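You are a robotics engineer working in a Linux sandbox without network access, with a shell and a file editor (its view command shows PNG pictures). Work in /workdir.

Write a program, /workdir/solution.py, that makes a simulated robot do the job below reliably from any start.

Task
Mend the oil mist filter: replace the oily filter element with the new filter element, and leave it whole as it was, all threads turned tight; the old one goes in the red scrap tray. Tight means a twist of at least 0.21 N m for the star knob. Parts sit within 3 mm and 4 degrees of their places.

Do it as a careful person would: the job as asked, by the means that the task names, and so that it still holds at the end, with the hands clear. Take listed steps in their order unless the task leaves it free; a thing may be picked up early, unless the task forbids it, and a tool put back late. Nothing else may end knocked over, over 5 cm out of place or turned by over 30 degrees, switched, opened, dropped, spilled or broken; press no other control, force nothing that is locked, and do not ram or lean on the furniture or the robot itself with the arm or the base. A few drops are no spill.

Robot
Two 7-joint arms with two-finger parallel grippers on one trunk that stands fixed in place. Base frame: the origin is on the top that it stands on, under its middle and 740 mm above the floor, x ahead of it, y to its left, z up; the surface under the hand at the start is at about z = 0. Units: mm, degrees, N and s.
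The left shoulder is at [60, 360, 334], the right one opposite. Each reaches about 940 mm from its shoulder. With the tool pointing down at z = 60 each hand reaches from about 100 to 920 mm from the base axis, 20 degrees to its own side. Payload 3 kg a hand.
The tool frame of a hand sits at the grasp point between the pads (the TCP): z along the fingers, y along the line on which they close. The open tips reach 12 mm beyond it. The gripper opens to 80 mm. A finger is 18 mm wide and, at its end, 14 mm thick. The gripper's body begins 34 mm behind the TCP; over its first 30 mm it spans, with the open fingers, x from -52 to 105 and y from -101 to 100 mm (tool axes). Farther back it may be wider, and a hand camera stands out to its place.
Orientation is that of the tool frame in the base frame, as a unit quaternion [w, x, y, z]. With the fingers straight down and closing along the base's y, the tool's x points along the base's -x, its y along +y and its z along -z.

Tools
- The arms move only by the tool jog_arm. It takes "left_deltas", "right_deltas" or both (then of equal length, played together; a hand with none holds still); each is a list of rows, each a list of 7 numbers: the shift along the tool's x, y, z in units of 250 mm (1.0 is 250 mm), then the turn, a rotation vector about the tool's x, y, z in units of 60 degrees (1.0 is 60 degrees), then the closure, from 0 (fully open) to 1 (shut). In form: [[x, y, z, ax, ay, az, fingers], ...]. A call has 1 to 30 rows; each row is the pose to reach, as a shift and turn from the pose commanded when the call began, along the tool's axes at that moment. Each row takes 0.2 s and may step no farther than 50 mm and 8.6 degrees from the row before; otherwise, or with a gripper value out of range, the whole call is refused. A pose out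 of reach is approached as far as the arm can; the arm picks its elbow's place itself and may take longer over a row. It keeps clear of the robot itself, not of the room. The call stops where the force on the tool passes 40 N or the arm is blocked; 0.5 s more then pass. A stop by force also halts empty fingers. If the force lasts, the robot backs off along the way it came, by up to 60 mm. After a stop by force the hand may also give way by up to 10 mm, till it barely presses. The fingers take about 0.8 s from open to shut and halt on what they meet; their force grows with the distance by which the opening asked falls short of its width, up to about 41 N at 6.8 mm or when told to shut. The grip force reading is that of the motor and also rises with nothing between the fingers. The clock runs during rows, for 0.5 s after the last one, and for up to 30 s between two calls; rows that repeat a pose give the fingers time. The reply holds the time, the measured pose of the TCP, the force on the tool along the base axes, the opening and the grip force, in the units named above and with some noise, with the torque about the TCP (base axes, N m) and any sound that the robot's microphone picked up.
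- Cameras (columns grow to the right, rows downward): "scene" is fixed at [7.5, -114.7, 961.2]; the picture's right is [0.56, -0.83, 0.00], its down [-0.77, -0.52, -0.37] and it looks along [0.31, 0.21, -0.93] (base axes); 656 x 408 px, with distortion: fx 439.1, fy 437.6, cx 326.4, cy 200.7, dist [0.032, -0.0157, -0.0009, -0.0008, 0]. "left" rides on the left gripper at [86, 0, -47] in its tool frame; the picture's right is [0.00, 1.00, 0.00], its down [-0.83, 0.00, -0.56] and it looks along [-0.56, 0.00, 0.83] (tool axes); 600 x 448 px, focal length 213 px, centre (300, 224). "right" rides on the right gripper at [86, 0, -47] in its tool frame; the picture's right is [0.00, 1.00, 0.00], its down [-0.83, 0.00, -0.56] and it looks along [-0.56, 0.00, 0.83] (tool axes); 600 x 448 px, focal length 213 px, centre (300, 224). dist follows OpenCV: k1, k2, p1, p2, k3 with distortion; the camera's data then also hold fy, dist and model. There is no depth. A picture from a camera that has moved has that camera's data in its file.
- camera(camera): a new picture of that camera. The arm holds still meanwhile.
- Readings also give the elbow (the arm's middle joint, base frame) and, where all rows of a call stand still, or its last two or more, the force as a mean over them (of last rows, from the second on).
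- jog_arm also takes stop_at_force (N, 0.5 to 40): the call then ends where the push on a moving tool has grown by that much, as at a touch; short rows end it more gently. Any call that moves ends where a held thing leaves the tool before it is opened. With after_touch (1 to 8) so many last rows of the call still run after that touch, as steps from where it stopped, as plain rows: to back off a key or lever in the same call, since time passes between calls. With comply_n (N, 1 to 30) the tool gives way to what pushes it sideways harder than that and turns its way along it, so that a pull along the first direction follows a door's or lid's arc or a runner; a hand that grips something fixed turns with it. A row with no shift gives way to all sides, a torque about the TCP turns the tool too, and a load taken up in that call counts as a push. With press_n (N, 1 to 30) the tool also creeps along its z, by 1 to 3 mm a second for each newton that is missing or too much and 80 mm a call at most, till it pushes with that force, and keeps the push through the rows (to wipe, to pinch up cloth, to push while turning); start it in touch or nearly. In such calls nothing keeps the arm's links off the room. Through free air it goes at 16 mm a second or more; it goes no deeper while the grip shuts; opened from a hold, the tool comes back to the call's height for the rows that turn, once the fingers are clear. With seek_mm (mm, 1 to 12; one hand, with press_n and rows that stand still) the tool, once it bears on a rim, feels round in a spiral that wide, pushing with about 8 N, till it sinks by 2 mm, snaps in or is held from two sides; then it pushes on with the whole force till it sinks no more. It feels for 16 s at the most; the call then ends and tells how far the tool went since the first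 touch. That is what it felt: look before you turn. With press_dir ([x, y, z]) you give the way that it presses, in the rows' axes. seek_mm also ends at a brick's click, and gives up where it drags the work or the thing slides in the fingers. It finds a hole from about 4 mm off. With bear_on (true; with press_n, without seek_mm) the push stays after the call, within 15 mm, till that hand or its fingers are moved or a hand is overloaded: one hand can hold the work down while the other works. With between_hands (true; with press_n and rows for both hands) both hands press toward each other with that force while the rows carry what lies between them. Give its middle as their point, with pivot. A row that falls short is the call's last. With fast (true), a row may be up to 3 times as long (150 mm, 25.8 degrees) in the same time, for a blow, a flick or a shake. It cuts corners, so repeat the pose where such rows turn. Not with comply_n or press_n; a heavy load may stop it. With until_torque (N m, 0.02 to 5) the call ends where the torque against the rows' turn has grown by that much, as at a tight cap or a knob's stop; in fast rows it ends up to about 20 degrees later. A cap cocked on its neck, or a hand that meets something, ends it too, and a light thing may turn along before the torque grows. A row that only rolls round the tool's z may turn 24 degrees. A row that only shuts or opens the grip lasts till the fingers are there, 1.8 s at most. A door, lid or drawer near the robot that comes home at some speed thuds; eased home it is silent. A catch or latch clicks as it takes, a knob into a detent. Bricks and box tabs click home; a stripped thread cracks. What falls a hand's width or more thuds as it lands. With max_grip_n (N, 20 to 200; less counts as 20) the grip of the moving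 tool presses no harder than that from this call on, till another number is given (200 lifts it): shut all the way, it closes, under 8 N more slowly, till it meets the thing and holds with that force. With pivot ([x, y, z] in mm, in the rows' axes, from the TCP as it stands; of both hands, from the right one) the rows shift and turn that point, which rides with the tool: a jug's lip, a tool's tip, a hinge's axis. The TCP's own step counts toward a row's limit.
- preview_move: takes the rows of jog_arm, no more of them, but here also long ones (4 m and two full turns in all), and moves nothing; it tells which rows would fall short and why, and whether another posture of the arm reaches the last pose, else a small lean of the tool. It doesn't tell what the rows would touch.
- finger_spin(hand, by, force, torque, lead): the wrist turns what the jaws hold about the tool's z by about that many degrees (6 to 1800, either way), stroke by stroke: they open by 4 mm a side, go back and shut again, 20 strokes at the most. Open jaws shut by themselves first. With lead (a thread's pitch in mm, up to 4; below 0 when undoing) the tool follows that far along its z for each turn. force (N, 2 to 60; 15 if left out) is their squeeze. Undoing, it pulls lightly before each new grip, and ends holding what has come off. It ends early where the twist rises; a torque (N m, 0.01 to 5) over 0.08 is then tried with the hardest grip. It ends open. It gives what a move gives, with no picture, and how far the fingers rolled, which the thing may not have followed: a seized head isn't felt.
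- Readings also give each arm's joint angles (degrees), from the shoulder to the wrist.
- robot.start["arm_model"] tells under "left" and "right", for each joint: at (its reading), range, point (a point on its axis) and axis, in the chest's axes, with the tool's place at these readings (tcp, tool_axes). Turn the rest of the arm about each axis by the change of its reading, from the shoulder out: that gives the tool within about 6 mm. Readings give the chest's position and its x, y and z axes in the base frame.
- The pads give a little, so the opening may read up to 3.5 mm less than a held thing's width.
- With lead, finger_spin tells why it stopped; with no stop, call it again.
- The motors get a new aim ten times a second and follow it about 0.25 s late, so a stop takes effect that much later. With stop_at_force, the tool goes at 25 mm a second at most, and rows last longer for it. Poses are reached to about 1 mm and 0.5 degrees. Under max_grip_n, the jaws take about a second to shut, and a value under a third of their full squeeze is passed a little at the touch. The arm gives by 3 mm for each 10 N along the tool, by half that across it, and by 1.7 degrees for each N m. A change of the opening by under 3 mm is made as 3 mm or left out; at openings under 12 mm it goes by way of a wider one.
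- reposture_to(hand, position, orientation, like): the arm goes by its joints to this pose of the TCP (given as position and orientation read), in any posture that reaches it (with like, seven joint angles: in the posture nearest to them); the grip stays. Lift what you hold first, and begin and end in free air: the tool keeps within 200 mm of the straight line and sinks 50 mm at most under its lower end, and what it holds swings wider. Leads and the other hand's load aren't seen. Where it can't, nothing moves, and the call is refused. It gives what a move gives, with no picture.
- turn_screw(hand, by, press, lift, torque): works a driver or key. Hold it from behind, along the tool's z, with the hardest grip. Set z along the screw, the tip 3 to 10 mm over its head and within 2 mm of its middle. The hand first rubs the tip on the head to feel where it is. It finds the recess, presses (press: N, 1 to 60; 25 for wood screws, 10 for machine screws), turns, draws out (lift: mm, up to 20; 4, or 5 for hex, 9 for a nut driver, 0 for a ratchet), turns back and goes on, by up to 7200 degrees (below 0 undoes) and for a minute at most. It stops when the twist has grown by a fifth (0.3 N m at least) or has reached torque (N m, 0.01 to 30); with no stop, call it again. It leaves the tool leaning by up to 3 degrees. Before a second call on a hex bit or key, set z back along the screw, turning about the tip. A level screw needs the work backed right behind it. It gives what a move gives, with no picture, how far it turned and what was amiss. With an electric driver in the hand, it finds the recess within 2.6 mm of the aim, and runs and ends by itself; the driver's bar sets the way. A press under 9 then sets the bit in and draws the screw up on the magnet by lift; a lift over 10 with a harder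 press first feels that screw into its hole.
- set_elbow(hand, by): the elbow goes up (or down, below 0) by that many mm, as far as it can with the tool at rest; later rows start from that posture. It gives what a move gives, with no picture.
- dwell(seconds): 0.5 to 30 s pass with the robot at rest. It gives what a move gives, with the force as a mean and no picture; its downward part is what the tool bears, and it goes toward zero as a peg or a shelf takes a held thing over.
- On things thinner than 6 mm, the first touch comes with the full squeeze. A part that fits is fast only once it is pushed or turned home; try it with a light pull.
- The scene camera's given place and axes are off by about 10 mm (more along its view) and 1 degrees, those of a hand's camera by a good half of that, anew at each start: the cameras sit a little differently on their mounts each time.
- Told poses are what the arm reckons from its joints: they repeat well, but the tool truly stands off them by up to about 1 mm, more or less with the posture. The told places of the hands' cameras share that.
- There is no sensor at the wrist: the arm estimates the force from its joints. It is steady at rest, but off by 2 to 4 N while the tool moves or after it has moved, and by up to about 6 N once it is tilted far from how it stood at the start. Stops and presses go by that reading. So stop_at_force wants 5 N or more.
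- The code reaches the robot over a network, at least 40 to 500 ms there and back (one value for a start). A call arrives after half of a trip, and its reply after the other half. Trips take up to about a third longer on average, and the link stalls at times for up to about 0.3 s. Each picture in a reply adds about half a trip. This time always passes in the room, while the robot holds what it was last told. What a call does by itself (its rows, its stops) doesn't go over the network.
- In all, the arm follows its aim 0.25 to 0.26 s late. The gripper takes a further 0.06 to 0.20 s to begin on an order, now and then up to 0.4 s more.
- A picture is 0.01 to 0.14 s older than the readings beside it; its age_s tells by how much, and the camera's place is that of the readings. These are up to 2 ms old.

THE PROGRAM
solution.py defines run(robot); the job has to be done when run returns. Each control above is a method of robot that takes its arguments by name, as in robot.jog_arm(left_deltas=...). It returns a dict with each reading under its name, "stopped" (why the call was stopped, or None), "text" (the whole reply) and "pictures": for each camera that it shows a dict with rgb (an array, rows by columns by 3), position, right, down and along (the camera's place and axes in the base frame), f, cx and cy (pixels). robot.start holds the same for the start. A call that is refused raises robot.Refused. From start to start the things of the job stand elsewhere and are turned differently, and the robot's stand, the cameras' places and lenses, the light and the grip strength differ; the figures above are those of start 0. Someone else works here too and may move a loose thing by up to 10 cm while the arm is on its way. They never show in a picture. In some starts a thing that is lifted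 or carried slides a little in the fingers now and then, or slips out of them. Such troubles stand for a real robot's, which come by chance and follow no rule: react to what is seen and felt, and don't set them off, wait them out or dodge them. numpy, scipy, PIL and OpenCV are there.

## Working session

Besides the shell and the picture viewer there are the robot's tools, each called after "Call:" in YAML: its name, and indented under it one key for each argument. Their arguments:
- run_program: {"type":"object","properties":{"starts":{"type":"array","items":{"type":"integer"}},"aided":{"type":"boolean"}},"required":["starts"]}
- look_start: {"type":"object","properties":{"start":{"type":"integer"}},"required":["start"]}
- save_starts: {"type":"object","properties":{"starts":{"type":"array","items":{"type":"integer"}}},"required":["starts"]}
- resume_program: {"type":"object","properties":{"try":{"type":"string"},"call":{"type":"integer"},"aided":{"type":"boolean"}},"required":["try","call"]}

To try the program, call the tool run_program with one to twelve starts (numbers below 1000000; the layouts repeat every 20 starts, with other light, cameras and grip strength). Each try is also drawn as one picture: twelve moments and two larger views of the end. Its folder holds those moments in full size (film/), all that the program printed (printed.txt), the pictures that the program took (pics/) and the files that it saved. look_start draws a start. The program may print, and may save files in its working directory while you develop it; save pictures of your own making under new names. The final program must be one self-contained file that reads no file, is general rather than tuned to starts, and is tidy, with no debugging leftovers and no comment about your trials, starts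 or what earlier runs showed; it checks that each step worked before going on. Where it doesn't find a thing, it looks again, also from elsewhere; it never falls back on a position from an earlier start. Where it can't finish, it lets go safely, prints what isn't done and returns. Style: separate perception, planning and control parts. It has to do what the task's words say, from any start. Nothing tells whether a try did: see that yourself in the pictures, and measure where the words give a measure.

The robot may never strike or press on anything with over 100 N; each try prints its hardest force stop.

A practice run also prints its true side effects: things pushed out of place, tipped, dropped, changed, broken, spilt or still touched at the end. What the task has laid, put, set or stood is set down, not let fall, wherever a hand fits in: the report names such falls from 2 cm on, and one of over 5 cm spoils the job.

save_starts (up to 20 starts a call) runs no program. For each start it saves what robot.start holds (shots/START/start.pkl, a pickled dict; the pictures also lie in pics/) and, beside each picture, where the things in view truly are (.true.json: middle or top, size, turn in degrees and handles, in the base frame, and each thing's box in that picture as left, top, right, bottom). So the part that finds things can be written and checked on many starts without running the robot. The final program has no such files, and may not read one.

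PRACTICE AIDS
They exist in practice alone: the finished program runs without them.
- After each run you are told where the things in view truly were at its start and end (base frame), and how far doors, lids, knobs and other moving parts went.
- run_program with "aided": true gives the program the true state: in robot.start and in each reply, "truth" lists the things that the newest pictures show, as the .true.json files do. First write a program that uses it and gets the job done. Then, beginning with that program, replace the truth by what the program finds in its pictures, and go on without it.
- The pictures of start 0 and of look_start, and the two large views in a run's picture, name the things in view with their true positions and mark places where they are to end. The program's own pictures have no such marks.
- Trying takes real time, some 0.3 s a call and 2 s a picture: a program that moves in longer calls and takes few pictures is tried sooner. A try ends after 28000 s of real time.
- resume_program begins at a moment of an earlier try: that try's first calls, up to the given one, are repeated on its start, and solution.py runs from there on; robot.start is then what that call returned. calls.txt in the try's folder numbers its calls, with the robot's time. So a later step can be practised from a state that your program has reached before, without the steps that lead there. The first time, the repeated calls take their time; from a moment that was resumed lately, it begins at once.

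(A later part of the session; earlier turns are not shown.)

```bash
cd /workdir && ls && ls runs/022_start0 && cat runs/022_start0/log.txt | cut -c1-200 | head -300
```

```text
b4.py
build.sh
cal.pkl
cal2.pkl
cal3.pkl
dev.py
e1.py
e2.py
e3.py
e4.py
e5.py
eng.py
g0.py
g1.py
lib0.py
mont.py
old_hand.py
p0.py
p1.py
p2.py
p3.py
p4.py
pics
runs
shots
solution.py
src
start0
t1.py
t2.py
t3.py
t4.py
v
calls.txt
film
film.png
log.txt
my_001_survey.pkl
my_002_survey.pkl
my_003_survey.pkl
my_004_gauge_filter.pkl
my_005_gauge_filter.pkl
my_006_gauge_filter.pkl
my_007_gauge_filter.pkl
my_008_gauge_filter.pkl
my_009_gauge_filter.pkl
my_010_survey.pkl
my_011_survey.pkl
my_012_survey.pkl
my_013_gauge_filter.pkl
my_014_gauge_filter.pkl
my_015_gauge_filter.pkl
my_016_gauge_filter.pkl
my_017_gauge_filter.pkl
my_018_gauge_filter.pkl
my_019_confirm_on_rod.pkl
my_020_put_down.pkl
my_021_confirm_on_rod.pkl
my_022_put_down.pkl
my_023_confirm_on_rod.pkl
my_024_put_down.pkl
my_025_confirm_on_rod.pkl
my_026_tray_stays.pkl
my_027_tray_stays.pkl
my_028_put_down.pkl
my_029_pick_up.pkl
my_030_pick_up.pkl
my_031_pick_up.pkl
my_032_insert.pkl
my_033_confirm_on_rod.pkl
my_034_pick_up.pkl
my_035_pick_up.pkl
my_036_insert.pkl
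my_037_confirm_on_rod.pkl
my_038_pick_up.pkl
my_039_pick_up.pkl
my_040_insert.pkl
my_041_confirm_on_rod.pkl
my_042_pick_up.pkl
my_043_pick_up.pkl
my_044_insert.pkl
my_045_look_around.pkl
my_046_look_around.pkl
my_047_look_around.pkl
my_048_confirm_on_rod.pkl
my_049_put_down.pkl
my_050_pick_up.pkl
my_051_pick_up.pkl
my_052_insert.pkl
my_053_confirm_on_rod.pkl
pics
printed.txt
solution.py
surr.npy
20 #3 find_filter filter sup 0.67 ev 140 [268.6  -2.6  59.2] tilt 0 2.4s
40 #5 calibrate filter sup 0.71 ev 159 [260.6   0.5  67.5] tilt 0 0.1s
51 #9 calibrate filter sup 0.75 ev 675 [261.3   0.3  67.5] tilt 0 0.3s
62   stop left stopped in row 4 (left hand): the force on the tool passed its limit at 54 N (the readings are from after the stop); the commanded pose is now the measured one [568.3 139.3 420.6] goal 
63   stop left stopped in row 3 (left hand): the force on the tool passed its limit at 44 N (the readings are from after the stop); the commanded pose is now the measured one [570.  130.5 421.4] goal 
65   stop left stopped in row 3 (left hand): the force on the tool passed its limit at 40 N (the readings are from after the stop); the commanded pose is now the measured one [572.9  97.2 422.7] goal 
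75 #12 find_tray scrap tray sup 0.92 ev 278 [ 292.6 -182.6   14. ] tilt 0 err [ 1.6 -0.6  0. ] tt 0 0.3s
75 #12 find_standing new element sup 0.66 ev 124 [335.2 193.9  28. ] tilt 0 err [6.2 1.9 0. ] tt 0 0.8s
105 #14 calibrate filter sup 0.70 ev 155 [260.5   0.2  67.5] tilt 0 0.1s
116 #18 calibrate filter sup 0.75 ev 672 [260.    0.1  67.5] tilt 0 0.3s
120 #19 track_on_rod star knob sup 0.44 ev 13 [259.8  -0.3 122.1] tilt 0 err [-0.2 -0.3  0.1] tt 0 0.0s
125 feel 128.0 False [260.1   0.5 128.2] [3.4, -0.1, 0.0]
127 closed star knob 31.3 [260.    0.2 128.1] 40.8
137 closed star knob 31.3 [259.9   0.1 128.8] 41.1
148 closed star knob 31.3 [259.8   0.1 129.5] 40.8
159 closed star knob 31.3 [260.5  -0.1 130.4] 40.8
170 closed star knob 31.3 [260.2  -0.  130.7] 40.8
181 closed star knob 31.3 [259.9   0.1 131.9] 41.0
192 closed star knob 31.3 [259.7   0.  132.2] 41.2
203 closed star knob 31.3 [260.2   0.2 133.3] 41.0
215 closed star knob 31.3 [260.    0.1 133.5] 40.4
226 closed star knob 31.3 [260.1   0.1 134.7] 41.2
231 choose right [140.  -19.9  19.   31.8   0. ]
244   stop right stopped in row 11 (right hand): the force on the tool changed by as much as was asked; the commanded pose now lies on the row's line, as far along as the tool got [140.2 -20.2  19.2] 
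244 feel 7.0 True [140.2 -20.2  19.2] [0.6, 3.7, 1.5]
249 #20 track star knob sup 0.52 ev 14 [140.7 -20.5  13. ] tilt 0 err [ 0.7 -0.5  0. ] tt 0 0.0s
255 #21 track_on_rod dome sup 0.77 ev 76 [260.2   0.3  71.4] tilt 0 err [ 0.2  0.3 -0.6] tt 0 0.0s
260 feel 100.0 False [260.2   0.3 100.1] [0.6, 0.6, 0.0]
262 closed dome 57.2 [260.2   0.2 100.1] 20.3
265 choose right [220.  160.1  66.  117.9   0. ]
273   stop right stopped in row 11 (right hand): the force on the tool changed by as much as was asked; the commanded pose now lies on the row's line, as far along as the tool got [220.2 160.7  66.1] 
273 feel 54.0 True [220.2 160.7  66.1] [0.7, 2.1, 1.0]
277 #22 track dome sup 0.84 ev 74 [221.8 161.3  38. ] tilt 0 err [0.8 0.3 0. ] tt 0 0.0s
281 #23 track_on_rod pressure disc sup 0.63 ev 45 [260.3   0.4  95.2] tilt 0 err [0.3 0.4 0.2] tt 0 0.0s
286 feel 107.0 False [259.8   0.3 106.7] [-0.2, 1.5, -0.4]
288 closed pressure disc 16.2 [259.7   0.3 106.7] 40.7
290 choose right [120.   80.1  22.   67.2   0. ]
299   stop right stopped in row 11 (right hand): the force on the tool changed by as much as was asked; the commanded pose now lies on the row's line, as far along as the tool got [120.2  80.3  21.6] 
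299 feel 10.0 True [120.2  80.3  21.6] [1.3, 1.3, 0.0]
303 #24 track pressure disc sup 0.72 ev 42 [120.8  80.   10. ] tilt 0 err [0.8 0.  0. ] tt 0 0.0s
303 choose right [ 315.9 -167.4   59.    22.     0. ]
307 #25 track_on_rod oily element sup 0.62 ev 54 [260.2   1.1  60.3] tilt 0 err [ 0.2  1.1 -1.7] tt 0 0.0s
313 feel 89.0 False [259.9   0.1  89.1] [0.3, 1.1, 0.5]
314 closed oily element 42.1 [259.8   0.1  89.1] 40.9
317 choose right [ 315.9 -167.4   59.    22.     0. ]
322 #26 track scrap tray sup 0.92 ev 118 [ 290.3 -182.3   14. ] tilt 0 err [-0.7 -0.3  0. ] tt 0 0.0s
324 #27 track scrap tray sup 0.93 ev 160 [ 290.3 -182.4   14. ] tilt 0 err [-0.7 -0.4  0. ] tt 0 0.0s
328   stop right stopped in row 11 (right hand): the force on the tool changed by as much as was asked; the commanded pose now lies on the row's line, as far along as the tool got [ 315.8 -167.2   59.
328 feel 47.0 True [ 315.8 -167.2   59. ] [1.8, 0.8, -0.9]
333 #28 track oily element sup 0.80 ev 69 [ 315.9 -167.6   32. ] tilt 0 err [-0.1 -0.6  0. ] tt 0 0.0s
333 choose right [335.2 193.9  55.   90.    0. ] 43 True
341 #29 track new element sup 0.72 ev 57 [329.3 192.5  28. ] tilt 0 err [0.3 0.5 0. ] tt 0 0.0s
341 choose right [329.3 192.5  55.  135.    0. ] 43 True
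349 #30 track new element sup 0.77 ev 64 [329.2 192.6  28. ] tilt 0 err [0.2 0.6 0. ] tt 0 0.0s
353 #31 track new element sup 0.73 ev 86 [329.3 192.7  28. ] tilt 0 err [0.3 0.7 0. ] tt 0 0.0s
358 feel 55.0 False [328.5 192.9  55. ] [-0.1, -0.1, -0.2]
359 closed new element 43.2 [328.6 192.9  55.1] 40.7
365 #32 track_in_hand new element sup 0.72 ev 99 [261.3  -0.1 173.9] tilt 0 err [ 0.3  0.9 -0.1] tt 0 0.0s
376   stop right stopped in row 4 (right hand): the force on the tool changed by as much as was asked; the commanded pose now lies on the row's line, as far along as the tool got [260.3   0.4  88.9] g
376 feel 84 True [260.3   0.4  88.9] [0.7, 1.8, -0.7]
380 #33 track_on_rod new element sup 0.63 ev 54 [260.7   0.8  60.7] tilt 0 err [-0.3  0.8 -1.3] tt 0 0.0s
380 choose right [120.8  80.   22.   60.    0. ] 16.5 True
385 #34 track pressure disc sup 0.72 ev 42 [120.6  80.   10. ] tilt 0 err [0.6 0.  0. ] tt 0 0.0s
390 #35 track pressure disc sup 0.75 ev 64 [120.7  80.2  10. ] tilt 0 err [0.7 0.2 0. ] tt 0 0.0s
396 feel 22.0 False [121.1  79.9  22.1] [2.8, -0.1, 1.0]
398 closed pressure disc 16.5 [121.1  79.9  22.1] 41.2
404 #36 track_in_hand pressure disc sup 0.76 ev 43 [260.4   1.  155.8] tilt 0 err [0.4 1.  0.8] tt 0 0.0s
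413   stop right stopped in row 16 (right hand): the force on the tool changed by as much as was asked; the commanded pose now lies on the row's line, as far along as the tool got [260.1   1.1 107.1] 
413 feel 102 True [260.1   1.1 107.1] [-0.2, 0.4, 0.9]
417 #37 track_on_rod pressure disc sup 0.63 ev 45 [260.4   0.7  95. ] tilt 0 err [ 0.4 -0.3  0. ] tt 0 0.0s
417 choose right [221.8 161.3  66.  120.    0. ] 57.5 True
421 #38 track dome sup 0.83 ev 74 [221.9 161.1  38. ] tilt 0 err [0.9 0.1 0. ] tt 0 0.0s
425 #39 track dome sup 0.84 ev 97 [221.5 161.3  38. ] tilt 0 err [0.5 0.3 0. ] tt 0 0.0s
432 feel 66.0 False [221.6 160.5  65.5] [0.9, 0.4, -1.0]
434 closed dome 57.5 [221.6 160.5  65.4] 19.9
439 #40 track_in_hand dome sup 0.53 ev 32 [260.5  -0.5 185.3] tilt 0 err [ 0.5 -0.5  2.3] tt 0 0.0s
450   stop right stopped in row 3 (right hand): the force on the tool changed by as much as was asked; the commanded pose now lies on the row's line, as far along as the tool got [260.2   0.5  99.5] g
450 feel 93.0 True [260.2   0.5  99.5] [-0.9, -2.0, 5.8]
453 #41 track_on_rod dome sup 0.78 ev 77 [260.1   1.2  72. ] tilt 0 err [ 0.1  0.2 -0. ] tt 0 0.0s
453 choose right [140.7 -20.5  19.   30.    0. ] 31.5 True
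459 #42 track star knob sup 0.54 ev 15 [141.2 -20.7  13. ] tilt 0 err [ 1.2 -0.7  0. ] tt 0 0.0s
464 #43 track star knob sup 0.35 ev 7 [139.8 -20.1  13. ] tilt 0 err [-0.2 -0.1  0. ] tt 0 0.0s
471 feel 19.0 False [140.9 -21.   18.9] [1.4, 1.7, 0.2]
472 closed star knob 31.3 [140.9 -21.   19. ] 41.0
482 #44 track_in_hand star knob sup 0.55 ev 20 [259.9   0.4 159.6] tilt 0 err [-0.1  0.4  0.6] tt 0 0.0s
487   stop right stopped in row 6 (right hand): the force on the tool changed by as much as was asked; the commanded pose now lies on the row's line, as far along as the tool got [259.6  -0.2 134.4] g
487 feel 123 True [259.6  -0.2 134.4] [0.8, 1.1, -0.3]
497 closed star knob 31.3 [260.2   0.4 133.4] 41.1
507 closed star knob 31.3 [260.1   0.2 132.6] 41.0
509   stop right stopped in row 5 (right hand): the torque grew by the amount asked; the commanded pose is now the measured one [260.2   0.  132.5] goal [259.6  -0.2 132.4 -13.8   0. ] [-0.16, 0.2, 0.
515 closed star knob 32.1 [260.    0.1 132.2] 40.3
529   stop right stopped in row 20 (right hand): the force on the tool passed its limit at 48 N (the readings are from after the stop); the commanded pose is now the measured one [259.9   0.3 131.6] g
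536 closed star knob 31.3 [260.2   0.4 131.7] 41.3
549   stop right stopped in row 20 (right hand): the force on the tool passed its limit at 52 N (the readings are from after the stop); the commanded pose is now the measured one [259.8   0.4 131.4] g
555 closed star knob 31.9 [259.9   0.1 131.2] 41.4
568   stop right stopped in row 20 (right hand): the force on the tool passed its limit at 40 N (the readings are from after the stop); the commanded pose is now the measured one [260.   -0.1 129.9] g
576 closed star knob 32.1 [259.9  -0.1 130.3] 41.1
589   stop right stopped in row 20 (right hand): the force on the tool passed its limit at 40 N (the readings are from after the stop); the commanded pose is now the measured one [260.1  -0.2 129.2] g
595 closed star knob 31.6 [259.9   0.  129.5] 41.4
608   stop right stopped in row 20 (right hand): the force on the tool passed its limit at 40 N (the readings are from after the stop); the commanded pose is now the measured one [259.9   0.1 128.4] g
614 closed star knob 31.9 [260.    0.2 128. ] 41.0
624   stop right stopped in row 14 (right hand): the torque grew by the amount asked; the commanded pose is now the measured one [260.    0.  126.9] goal [259.9   0.1 127.6 -73.8   3.6] [0.2, 0.23, -0
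630 closed star knob 31.3 [259.9   0.  126.8] 40.9
631   stop right stopped in row 3 (right hand): the torque grew by the amount asked; the commanded pose is now the measured one [259.9   0.  126.8] goal [260.    0.  126.7 166.2   3.5] [0.29, 0.31, -0
645 closed star knob 31.3 [259.9  -0.3 126.4] 41.3
646   stop right stopped in row 2 (right hand): the torque grew by the amount asked; the commanded pose is now the measured one [260.   -0.2 126.4] goal [259.9   0.  126.1 -13.8   3.6] [-0.47, -0.08, 
649 closed star knob 31.3 [260.   -0.2 126.2] 41.3
650   stop right stopped in row 3 (right hand): the torque grew by the amount asked; the commanded pose is now the measured one [259.9  -0.3 126.2] goal [260.   -0.2 126.2 166.2   3.6] [-0.56, -0.36, 
666 closed star knob 31.3 [260.1  -0.1 126.2] 41.0
667   stop right stopped in row 2 (right hand): the torque grew by the amount asked; the commanded pose is now the measured one [260.3   0.1 126.2] goal [259.9  -0.3 125.5 -13.8   3.6] [-0.14, -0.36, 
670 closed star knob 31.3 [260.3   0.1 126.1] 41.1
671   stop right stopped in row 3 (right hand): the torque grew by the amount asked; the commanded pose is now the measured one [260.2   0.1 126.1] goal [260.3   0.1 126.  166.2   3.6] [-0.24, 0.04, -
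686 closed star knob 31.3 [260.1   0.1 126.2] 40.4
687   stop right stopped in row 2 (right hand): the torque grew by the amount asked; the commanded pose is now the measured one [260.4   0.3 126.2] goal [260.2   0.1 125.4 -13.8   3.6] [-0.08, -0.42, 
690 closed star knob 31.3 [260.1   0.6 126. ] 41.1
691   stop right stopped in row 3 (right hand): the torque grew by the amount asked; the commanded pose is now the measured one [260.2   0.5 126. ] goal [260.4   0.3 126.  166.2   3.6] [-0.54, -0.39, 
705 closed star knob 31.3 [260.1   0.5 125.8] 41.0
728 #47 find_anyhow star knob sup 0.58 ev 49 [260.5   0.2 121.9] tilt 2 err [ 0.5  0.2 -0.1] tt 0 6.6s
747 #48 track_on_rod star knob sup 0.48 ev 16 [260.    0.1 121.7] tilt 0 err [-0.   0.1 -0.3] tt 0 0.0s
752 feel 128.0 False [259.9   0.2 128.3] [0.1, 0.3, 0.3]
753 closed star knob 31.3 [259.9   0.1 128.3] 41.2
764 closed star knob 31.3 [260.3   0.1 128.6] 41.2
775 closed star knob 31.3 [260.1   0.  129.7] 41.3
785 closed star knob 31.3 [259.9  -0.  129.8] 40.7
796 closed star knob 31.3 [260.3   0.2 131.1] 40.5
807 closed star knob 31.3 [260.3  -0.  131.6] 41.0
818 closed star knob 31.3 [259.8   0.2 132.7] 41.1
829 closed star knob 31.3 [260.    0.1 132.7] 40.6
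840 closed star knob 31.3 [260.3  -0.1 134.1] 40.8
850 closed star knob 31.3 [260.2   0.  134.1] 41.0
861 closed star knob 31.3 [259.8   0.5 134.9] 41.2
867 choose right [320.  140.1  19.  107.5   0. ]
878   stop right stopped in row 12 (right hand): the force on the tool changed by as much as was asked; the commanded pose now lies on the row's line, as far along as the tool got [319.9 140.7  19.5] 
878 feel 7.0 True [319.9 140.7  19.5] [1.3, 0.4, -0.1]
882 #49 track star knob sup 0.50 ev 13 [320.6 140.7  13. ] tilt 0 err [ 0.6 -0.3  0. ] tt 0 0.0s
882 choose right [320.6 140.7  19.  105.    0. ] 31.5 True
885 #50 track star knob sup 0.54 ev 15 [320.7 141.2  13. ] tilt 0 err [0.7 0.2 0. ] tt 0 0.0s
890 #51 track star knob sup 0.52 ev 19 [320.4 140.5  13. ] tilt 0 err [ 0.4 -0.5  0. ] tt 0 0.0s
897 feel 19.0 False [320.3 140.6  19. ] [0.8, 1.1, -0.5]
898 closed star knob 31.3 [320.4 140.6  19.1] 41.4
906 #52 track_in_hand star knob sup 0.50 ev 15 [259.6   0.7 161.1] tilt 0 err [0.6 0.7 1.1] tt 0 0.0s
913   stop right stopped in row 6 (right hand): the force on the tool changed by as much as was asked; the commanded pose now lies on the row's line, as far along as the tool got [260.    0.5 134.6] g
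913 feel 123 True [260.    0.5 134.6] [0.5, 3.0, 1.1]
924 closed star knob 31.3 [260.4   0.4 133.9] 41.0
935 closed star knob 31.3 [260.1   0.4 133.3] 40.8
949 closed star knob 31.3 [260.4   0.6 132.6] 40.8
960 closed star knob 31.3 [260.3   0.5 131.8] 41.2
964   stop right stopped in row 13 (right hand): the torque grew by the amount asked; the commanded pose is now the measured one [259.8  -0.6 131.4] goal [260.    0.5 131.3 -14.5   0.1] [-0.16, 0.16, 
969 closed star knob 31.6 [259.8  -0.2 131.1] 40.8
982   stop right stopped in row 19 (right hand): the force on the tool passed its limit at 44 N (the readings are from after the stop); the commanded pose is now the measured one [260.3  -0.3 132.5] g
989 closed star knob 31.9 [260.1   0.2 132.5] 41.3
1008 closed star knob 31.9 [260.   -0.  131.6] 40.9
1018 closed star knob 31.9 [259.6  -0.2 131. ] 40.6
1029 closed star knob 31.9 [259.8   0.  130.3] 40.5
1030   stop right stopped in row 3 (right hand): the torque grew by the amount asked; the commanded pose is now the measured one [259.8   0.  130.4] goal [260.3  -0.3 129.7 -14.5   0.2] [0.05, 0.16, -
1034 closed star knob 31.6 [259.9   0.  130.4] 41.1
1035   stop right stopped in row 3 (right hand): the torque grew by the amount asked; the commanded pose is now the measured one [259.9   0.1 130.4] goal [259.8   0.  130.2 165.5   0.4] [0.29, 0.07, 0
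1050 closed star knob 31.3 [259.9  -0.1 130.7] 41.0
1051   stop right stopped in row 2 (right hand): the torque grew by the amount asked; the commanded pose is now the measured one [259.9  -0.  130.6] goal [259.9   0.1 129.7 -14.5   0.3] [0.21, 0.12, -
1055 closed star knob 31.1 [259.9  -0.1 130.5] 40.6
1056   stop right stopped in row 3 (right hand): the torque grew by the amount asked; the commanded pose is now the measured one [259.9  -0.1 130.5] goal [259.9   0.  130.4 165.5   0.4] [-0.49, 0.11, 
1062 #53 track_on_rod star knob sup 0.43 ev 13 [259.9   0.1 121.6] tilt 0 err [-0.1  0.1 -0.4] tt 0 0.0s
```

```bash
cd /workdir && cat src/e_hand.py src/f_job.py
```

```text
# ----------------------------------------------------------------------------------- control

class Mishap(Exception):
    """A step went otherwise than expected; it can be tried again after a new look."""


class Failure(Exception):
    """The job cannot go on."""


class Hand:
    """One arm with its gripper and camera, moved to absolute stances."""

    def __init__(self, robot, name):
        self.robot, self.name, self.reading = robot, name, robot.start
        shoulder = np.add(robot.start["arm_model"][name]["point"][0], robot.start["chest position"])[:2]
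        self.reach = Reach(shoulder, 1 if name == "right" else -1)
        self.camera = Camera(robot.start["pictures"][name], self.pose)
        self.stance, self.aim = stance_of(self.pose, 0), self.pose
        self.closure = 1 - min(self.opening / FULL_OPENING, 1)
        self.held_width = None
        self.filter_pose = None

    @property
    def position(self):
        return np.array(self.reading[self.name + "_position"], float)

    @property
    def pose(self):
        w, x, y, z = self.reading[self.name + "_orientation"]
        return frame(self.position, Rotation.from_quat([x, y, z, w]).as_matrix())

    @property
    def opening(self):
        return self.reading[self.name + "_width"]

    @property
    def twist(self):
        return self.reading[self.name + "_moment"][2]

    def look(self):
        return View(self.camera, self.robot.camera(camera=self.name)["pictures"][self.name], self.opening)

    def _rows(self, stances):
        """Stances as shifts and turns from the present aim, with the turns counted on past a half turn."""
        poses = inverse(self.aim) @ tool_pose(stances)
        turns = Rotation.from_matrix(poses[:, :3, :3]).as_rotvec(degrees=True)
        for before, turn in zip(turns, turns[1:]):
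            if np.linalg.norm(turn - before) > 180:
                turn *= 1 - 360 / np.linalg.norm(turn)
        return {self.name + "_deltas": np.c_[poses[:, :3, 3] / 250, turns / 60, np.full(len(poses), self.closure)].tolist()}

    def _note(self, reading, goal):
        """Takes in the reply to a move toward a stance; tells whether the move ran to its end."""
        self.reading = reading
        whole = not reading["stopped"] and "out of reach" not in reading["text"]
        if whole:
            self.stance, self.aim = goal, tool_pose(goal)
        else:
            self.stance, self.aim = stance_of(self.pose, (self.stance[3] + goal[3]) / 2), self.pose
        if self.held_width and self.opening < 0.6 * self.held_width:
            self.held_width = None
            raise Mishap("it slipped out of the fingers")
        return whole

    def can_follow(self, path):
        picked = np.unique(np.linspace(0, len(path) - 1, 25).round().astype(int))
        return "short" not in self.robot.preview_move(**self._rows(path[picked]))["text"]

    def follow(self, path, **options):
        """Moves through stances, one a row, and rests at the last; tells whether that was reached."""
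        path = np.vstack([path, path[-1:]])
        while len(path):
            too_far = np.append(abs(path[:, 3:] - self.stance[3:]).sum(1) > 170, True)
            count = min(np.argmax(too_far), 30)
            if not self._note(self.robot.jog_arm(**self._rows(path[:count]), **options), path[count - 1]):
                return False
            path = path[count:]
        return True

    def glide(self, goal, step=25, **options):
        return self.follow(line(self.stance, goal, step), **options)

    def to_height(self, height, step=25, **options):
        return self.glide([*self.stance[:2], height, *self.stance[3:]], step, **options)

    def feel_down(self, height):
        """Sinks slowly to a height or till it touches; tells whether it touched."""
        return not self.to_height(height, 3, stop_at_force=7)

    def centre(self, place):
        """Takes out what the joints fall short of a place by."""
        for _ in range(3):
            miss = place - self.position[:2]
            if np.linalg.norm(miss) < 0.3:
                break
            self.glide(self.stance + (*miss, 0, 0, 0))

    def turn(self, angle, step=20, **options):
        """Turns the upright tool along the knob's thread, undoing it above 0; tells whether it got there."""
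        goal = self.stance + (0, 0, angle / 360 * THREAD_PITCH * bool(self.closure == 1), angle, 0)
        return self._note(self.robot.jog_arm(**self._rows(line(self.stance, goal, 25, step)), **options), goal)

    def fingers(self, opening, **options):
        self.closure = 1 - opening / FULL_OPENING
        self._note(self.robot.jog_arm(**self._rows(np.array([self.stance] * 2)), **options), self.stance)

    def pause(self, seconds):
        self.reading = self.robot.dwell(seconds=seconds)

    def straighten(self):
        """Brings the elbow back over the arm's own plane and the aim back to the stance."""
        joints = np.array(self.reading[self.name + "_joint angles"])
        heading = self.reach.side * bearing(self.stance[:2] - self.reach.shoulder)
        joints[[0, 2, 4, 6]] = heading, 0, 0, heading - self.reach.side * self.stance[3]
        x, y, z, w = Rotation.from_matrix(tool_pose(self.stance)[:3, :3]).as_quat().tolist()
        with suppress(self.robot.Refused):
            self._note(self.robot.reposture_to(hand=self.name, position=self.stance[:3].tolist(),
                                               orientation=[w, x, y, z], like=joints.tolist()), self.stance)


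HIGH = 420.0          # height of the grasp point over all that stands on the table
STROKE = 240.0        # turn of the knob at one grip
TIGHTENING = 0.4      # twist that the knob is turned to
TIGHT = 0.3           # the least twist that is taken for tight
ATTEMPTS = 10


class Job:
    """The steps of the job; one hand works while the other is parked."""

    def __init__(self, robot):
        self.hands = [Hand(robot, name) for name in ("left", "right")]
        self.hand, self.scene = self.hands[0], Scene()
        self.held = self.grasp = None
        scene = self.scene
        self.to_do = [
            ("find the things of the job", self.prepare),
            *((f"take off the {part.name}", partial(self.persist, self.lay_aside, part))
              for part in (scene.knob, scene.dome, scene.disc)),
            ("put the oily element in the scrap tray", partial(self.persist, self.scrap, scene.old)),
            *((f"fit the {part.name}", partial(self.persist, self.mount, part))
              for part in (scene.new, scene.disc, scene.dome)),
            ("screw the star knob tight", partial(self.persist, self.screw_on, scene.knob))]

    def work(self):
        while self.to_do:
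            self.to_do[0][1]()
            self.to_do.pop(0)

    def persist(self, step, part):
        """Repeats a step till it reports success; after a mishap the part is first looked for."""
        lost = False
        for _ in range(ATTEMPTS):
            try:
                if lost:
                    self.recover(part)
                    lost = False
                if step(part):
                    return
            except Mishap as mishap:
                print(f"The {part.name}: {mishap}.")
                lost = True
        raise Failure(f"too many attempts with the {part.name}")

    # Getting about

    def route_to(self, goal):
        hand, points = self.hand, hand_points(FULL_OPENING)
        if self.held:
            points = np.vstack([points, moved(self.grasp.in_hand, self.held.corners)])
        room = Room(self.scene, self.held)
        return route(hand.reach, room, self.scene.axis, hand.stance, np.array(goal, float), points)

    def go(self, goal):
        path = self.route_to(goal)
        if len(path) and not self.hand.follow(path):
            raise Mishap("the hand was stopped on its way")

    def go_over(self, stance):
        """Goes to the height of travel over a stance."""
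        path = self.route_to(stance)
        self.go([*stance[:2], path[:, 2].max(initial=HOVER) if distance(self.hand.stance, stance) > 30 else HOVER, *stance[3:]])

    def reachable(self, stance):
        path = self.route_to(stance)
        return not len(path) or self.hand.can_follow(path)

    def sweep(self, hand, goal):
        """Moves a hand high above everything."""
        top = np.array([*hand.stance[:2], HIGH, *hand.stance[3:]])
        hand.glide(top)
        hand.follow(hand.reach.arc(hand.stance, np.array([*goal[:2], HIGH, *goal[3:]])))
        hand.glide(goal)

    def park(self, hand):
        self.sweep(hand, [*hand.reach.shoulder + (285, -165 * hand.reach.side), HIGH, 0, 0])
        hand.straighten()

    def use(self, hand):
        if hand is not self.hand:
            self.go([*self.scene.axis, 300, self.hand.reach.mid_yaw(self.scene.axis) - 45 * self.hand.reach.side, 0])
            self.park(self.hand)
            self.hand = hand
            self.sweep(hand, [*self.scene.axis, 300, hand.reach.mid_yaw(self.scene.axis) - 45 * hand.reach.side, 0])
            hand.straighten()
            if hand.filter_pose is not None:
                self.scene.base.pose = hand.filter_pose

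    def choose(self, plan, stance_of=lambda option: option):
        """The best of a plan's options that is in reach; an empty hand may leave it to the other one."""
        for hand in sorted(self.hands, key=lambda hand: hand is not self.hand)[:1 if self.held else 2]:
            options = plan(hand.reach) if hand.filter_pose is not None else []
            if options:
                self.use(hand)
            for option in options:
                if self.reachable(stance_of(option)):
                    return option
        return None

    # Looking

    def survey(self, ahead=330, yaw=0, pitch=25):
        views = []
        for across in (-180, 0, 180):
            self.sweep(self.hand, [ahead, across * self.hand.reach.side, HIGH, yaw, pitch])
            views.append(self.hand.look())
        return views

    def survey_from_beyond(self):
        return self.survey(560, 150 * self.hand.reach.side, 0)

    def look_around(self, place, height):
        views = []
        for twist in (-110, 0, 110):
            stances = plan_lookouts(self.hand.reach, Room(self.scene), self.scene.axis, place, height, twist)
            stance = next(filter(self.reachable, stances), None)
            if stance is not None:
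                self.go(stance)
                views.append(self.hand.look())
        return views

    def seek(self, thing, finder, lookouts):
        """Gives a thing the pose that a finder sees best, trying one lookout after the other."""
        fits = []
        for lookout in lookouts:
            fits.append(finder(lookout()))
            if fits[-1].support > FOUND:
                break
        fit = max(fits, key=lambda fit: fit.support)
        if fit.support < PRESENT + 0.05:
            raise Failure(f"the {thing.name} is nowhere to be seen")
        thing.pose = fit.pose

    def gauge_filter(self):
        """Calibrates the working hand's camera on the filter, and with it that hand's idea of the rod."""
        hand, base = self.hand, self.scene.base
        middle = hand.reach.mid_yaw(base.foot)
        for _ in range(2):
            views = []
            for height, twists in ((250, (-90, 90)), (130, (120, 40, -40, -120))):
                for twist in twists:
                    if not hand.glide([*self.scene.axis, height, middle + twist, 0]):
                        raise Failure("the hand was stopped over the filter")
                    views.append(hand.look())
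                fit = calibrate(views, base.pose)
                base.pose = fit.pose
            hand.to_height(HOVER + 40)
            if fit.support > 0.62:
                hand.filter_pose = fit.pose
                return
        raise Failure("the filter's place cannot be measured")

    def prepare(self):
        scene, (first, second) = self.scene, self.hands
        self.park(second)
        views = self.survey()
        lookouts = [lambda: views, self.survey_from_beyond, partial(self.survey, 450)]
        self.seek(scene.base, find_filter, lookouts)
        self.sweep(first, [*scene.axis, 300, first.reach.mid_yaw(scene.axis), 0])
        first.straighten()
        self.gauge_filter()
        for part in (scene.knob, scene.dome, scene.disc, scene.old):
            part.pose = scene.seat_of(part)
        views += self.survey_from_beyond()
        self.sweep(first, [*scene.axis, 300, first.reach.mid_yaw(scene.axis), 0])
        lookouts[1] = partial(self.look_around, scene.axis, 300)
        self.seek(scene.tray, lambda views: find_tray(views, scene), lookouts)
        self.seek(scene.new, lambda views: find_standing(views, scene, scene.new), lookouts)
        scene.surroundings = carve_surroundings(views, scene)
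        self.use(second)
        self.gauge_filter()

    def recover(self, part):
        """Gets the hand empty and clear, and finds out where a part is now."""
        scene, hand = self.scene, self.hand
        if hand.held_width:
            hand.to_height(hand.stance[2] + 10, 5)
            self.set_aside(part)
            return
        self.held = None
        last = hand.position
        hand.fingers(FULL_OPENING)
        hand.to_height(max(hand.stance[2], HOVER + 30), 12)
        hand.pause(2)
        part.pose = None
        self.seek(part, lambda views: find_anyhow(views, scene, part),
                  [partial(self.look_around, last, 210), partial(self.look_around, scene.axis, 300), self.survey])
        if distance(part.middle, last) > 60 or hand.stance[2] > 250:
            floor = moved(part.pose, part.corners)[:, 2].min()
            fit = find_anyhow(self.look_around(part.middle, 200), scene, part, [(*part.middle[:2], floor)])
            if fit.support > FOUND:
                part.pose = fit.pose

    def confirm(self, thing, views, within=np.inf):
        """Checks that a resting thing is about where it is believed to be, and gives its measured pose."""
        fit = track(views, self.scene, thing)
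        if fit.support < PRESENT or distance(fit.pose[:3, 3], thing.foot) > within:
            raise Mishap("it is not where it was expected")
        return fit.pose

    def confirm_on_rod(self, part):
        fit = track_on_rod([self.hand.look()], self.scene, part)
        if fit.support < PRESENT:
            raise Mishap("it is not on the rod")
        part.pose = fit.pose

    # Handling

    def close_on(self, part, width):
        self.hand.fingers(0, max_grip_n=part.squeeze)
        if self.hand.opening < 8 or (width and abs(self.hand.opening - width) > 4.5):
            raise Mishap("the fingers did not close on it as they should")

    def hold(self, part, grasp):
        self.held, self.grasp, self.hand.held_width = part, grasp, self.hand.opening

    def lift(self, height):
        if not self.hand.to_height(height, 10):
            self.release()
            raise Mishap("it did not come up freely")

    def release(self):
        """Lets go, with the part's pose taken from the hand's."""
        self.held.pose = self.hand.pose @ self.grasp.in_hand
        self.held, self.hand.held_width = None, None
        self.hand.fingers(self.grasp.opening)

    def reach_down(self, grasp):
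        if self.hand.feel_down(grasp.stance[2]) and self.hand.position[2] > grasp.stance[2] + 3:
            raise Mishap("the hand met something on its way down")

    def take_off(self, part):
        """Takes a part off the rod."""
        hand, scene = self.hand, self.scene
        yaw = hand.reach.mid_yaw(scene.axis) - (STROKE / 2 if part is scene.knob else 0)
        self.go([*scene.axis, HOVER, yaw, 0])
        hand.straighten()
        self.confirm_on_rod(part)
        if scene.seated(part):
            part.pose = scene.seat_of(part)
        grasp = plain_grasp(part, yaw)
        hand.fingers(grasp.opening)
        hand.glide(grasp.stance + (0, 0, 25, 0, 0), 12)
        self.reach_down(grasp)
        self.close_on(part, grasp.width)
        if part is scene.knob:
            self.unscrew(part)
        self.hold(part, grasp)
        self.lift(ROD_TOP + 20 + part.grip[0])

    def pick_up(self, part):
        """Takes a part that is loose, after a look from above and another from close by."""
        room = Room(self.scene, part)
        grasp = self.choose(lambda reach: plan_grasps(reach, room, part), lambda grasp: grasp.stance)
        if grasp is None:
            raise Failure(f"there is no way to take hold of the {part.name}")
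        hand = self.hand
        self.go_over(grasp.stance)
        hand.fingers(FULL_OPENING)
        believed, part.pose = part.foot, self.confirm(part, [hand.look()])
        if distance(part.foot, believed) > 5:
            return self.pick_up(part)
        grasp.stance[:2] += (part.foot - believed)[:2]
        hand.fingers(grasp.opening)
        hand.glide([*grasp.stance[:2], *hand.stance[2:]])
        hand.to_height(grasp.stance[2] + 45, 15)
        self.confirm(part, [hand.look()], within=5)
        hand.centre(grasp.stance[:2])
        self.reach_down(grasp)
        self.close_on(part, grasp.width)
        self.hold(part, grasp)
        self.lift(hand.stance[2] + 40)

    def take(self, part):
        if self.held is not part:
            self.take_off(part) if self.scene.on_rod(part) else self.pick_up(part)

    def put_down(self, stance):
        """Lowers the held part from over a stance till it stands, lets go, and checks that it stayed."""
        hand, part = self.hand, self.held
        hand.to_height(stance[2] + 25, 15)
        hand.feel_down(stance[2] - 12)
        self.release()
        floor = TRAY_FLOOR if self.scene.in_tray(part) else 0
        fallen = (part.tilt > UPRIGHT + 5) and not (part.reversible and part.tilt > 175 - UPRIGHT)
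        part.pose = part.resting((*part.middle[:2], floor))
        hand.to_height(hand.stance[2] + 40, 10)
        self.go([*part.middle[:2], HOVER, hand.stance[3], 0])
        if fallen or not self.grasp.plain:
            self.recover(part)
        else:
            part.pose = self.confirm(part, [hand.look()])

    def set_aside(self, part):
        room = Room(self.scene, part, tray_filled=True)
        places = free_places(self.scene, room, part, [hand.reach for hand in self.hands])
        stance = self.choose(lambda reach: plan_set_downs(reach, room, part, self.grasp.in_hand, *places))
        if stance is None:
            raise Failure(f"there is no free place for the {part.name}")
        self.go_over(stance)
        self.put_down(stance)

    def insert(self, part, yaw, depth):
        """Lowers the held part onto the rod, feeling round its axis; tells whether its foot got down to depth."""
        hand, scene = self.hand, self.scene
        self.go([*scene.axis, max(ROD_TOP + 25 + part.grip[0], HOVER), yaw, 0])
        fit = track_in_hand(hand.look(), part, self.grasp.in_hand)
        hang = (inverse(hand.pose) @ fit.pose)[2, 3]
        if fit.support < PRESENT:
            return False
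        if abs(hang - part.grip[0]) < 2:
            hang = part.grip[0]
        self.grasp.in_hand[2, 3] = hang
        hand.to_height(ROD_TOP + 6 + hang, 10)
        for offset in [(0, 0), *cylinder(1.4, 0, 0)[::8, :2]]:
            hand.glide([*scene.axis + offset, *hand.stance[2:]])
            hand.centre(scene.axis + offset)
            hand.feel_down(part.seat + hang - 5)
            if hand.position[2] - hang < depth:
                return True
            hand.to_height(hand.stance[2] + 7, 3)
        self.lift(ROD_TOP + 20 + hang)
        return False

    # The knob's thread

    def comes_off(self):
        """Pulls lightly on the gripped knob; it stays lifted if it follows."""
        hand = self.hand
        start = hand.position[2]
        hand.to_height(hand.stance[2] + 3, 1.5)
        if hand.position[2] - start > 2.2:
            return True
        hand.to_height(hand.stance[2] - 3)
        return False

    def regrip(self, knob, angle):
        self.hand.fingers(knob.opening)
        self.hand.turn(angle)
        self.close_on(knob, knob.grip[1])

    def unscrew(self, knob):
        for _ in range(16):
            self.hand.turn(STROKE)
            if self.comes_off():
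                return
            self.regrip(knob, self.hand.reach.mid_yaw(self.scene.axis) - STROKE / 2 - self.hand.stance[3])
        raise Failure("the star knob does not come off")

    def screw_down(self, knob):
        """Turns the knob that sits at the start of the thread till it bears; tells how far."""
        hand, turned_by = self.hand, 0
        start = hand.stance[3]
        for stroke in range(16):
            free = hand.turn(-STROKE, 12, until_torque=TIGHT)
            turned_by += start - hand.stance[3]
            if stroke == 2 and self.comes_off():
                hand.feel_down(hand.stance[2] - 6)
                raise Mishap("its thread did not take")
            self.regrip(knob, start - hand.stance[3])
            if not free and self.tighten():
                return turned_by
        raise Mishap("it does not get tight")

    def tighten(self):
        """Turns the gripped knob slowly; tells whether it has borne the twist that counts as tight."""
        hand = self.hand
        if hand.turn(-60, 2, until_torque=TIGHTENING):
            return False
        hand.pause(1)
        borne = hand.twist
        hand.fingers(self.scene.knob.opening)
        hand.pause(1)
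        print("twist", borne, hand.twist)
        return abs(borne - hand.twist) > TIGHT

    # The steps; each tells whether it is done

    def lay_aside(self, part):
        if not self.scene.on_table(part):
            self.take(part)
            self.set_aside(part)
        return self.scene.on_table(part)

    def scrap(self, part):
        scene = self.scene
        if scene.in_tray(part):
            return True

        def plan(in_hand):
            return self.choose(lambda reach: plan_set_downs(reach, Room(scene, part), part, in_hand, *tray_places(scene)))

        if plan(plain_grasp(part, 0).in_hand) is None:
            raise Failure("the scrap tray is out of reach")
        self.take(part)
        for _ in range(3):
            stance = plan(self.grasp.in_hand)
            if stance is None:
                break
            self.go_over(stance)
            if self.tray_stays() and self.hand.to_height(stance[2] + 45, 15) and self.tray_stays():
                self.put_down(stance)
                return scene.in_tray(part)
            self.seek(scene.tray, lambda views: find_tray(views, scene), [partial(self.look_around, scene.tray.foot, 260)])
        self.set_aside(part)
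        return False

    def tray_stays(self):
        scene, part = self.scene, self.held
        part.pose = self.hand.pose @ self.grasp.in_hand
        fit = track([self.hand.look()], scene, scene.tray)
        return fit.support > PRESENT and distance(fit.pose[:3, 3], scene.tray.foot) < 10

    def take_plainly(self, part):
        """Takes a part that stands on the table; one that does not is first set down there."""
        standing = self.scene.on_table(part)
        self.take(part)
        return standing and self.grasp.plain

    def mount(self, part):
        scene = self.scene
        if scene.seated(part):
            return True
        if self.take_plainly(part) and self.insert(part, self.hand.reach.mid_yaw(scene.axis), part.seat + 3):
            self.release()
            self.hand.to_height(HOVER, 10)
            self.confirm_on_rod(part)
            return scene.seated(part)
        self.set_aside(part)
        return False

    def screw_on(self, knob):
        scene = self.scene
        if self.take_plainly(knob) and self.insert(knob, self.hand.reach.mid_yaw(scene.axis) + STROKE / 2, THREAD_START + 1.7):
            self.held, self.hand.held_width = None, None
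            print("turned", self.screw_down(knob))
            self.hand.to_height(HOVER, 10)
            self.confirm_on_rod(knob)
            return scene.seated(knob)
        self.set_aside(knob)
        return False

    def withdraw(self):
        """Leaves the hand empty and clear; what it holds is set down first."""
        hand = self.hand
        if hand.held_width:
            with suppress(Mishap, Failure):
                self.set_aside(self.held)
        with suppress(Mishap):
            if hand.held_width:
                hand.feel_down(15)
        hand.held_width = None
        hand.fingers(FULL_OPENING)
        hand.to_height(max(hand.stance[2], 300), 15)


def run(robot):
    job = Job(robot)
    try:
        job.work()
    except (Failure, Mishap, robot.Refused) as reason:
        print(f"Stopped: {reason}. Not done: {'; '.join(step for step, _ in job.to_do)}.")
    job.withdraw()
```

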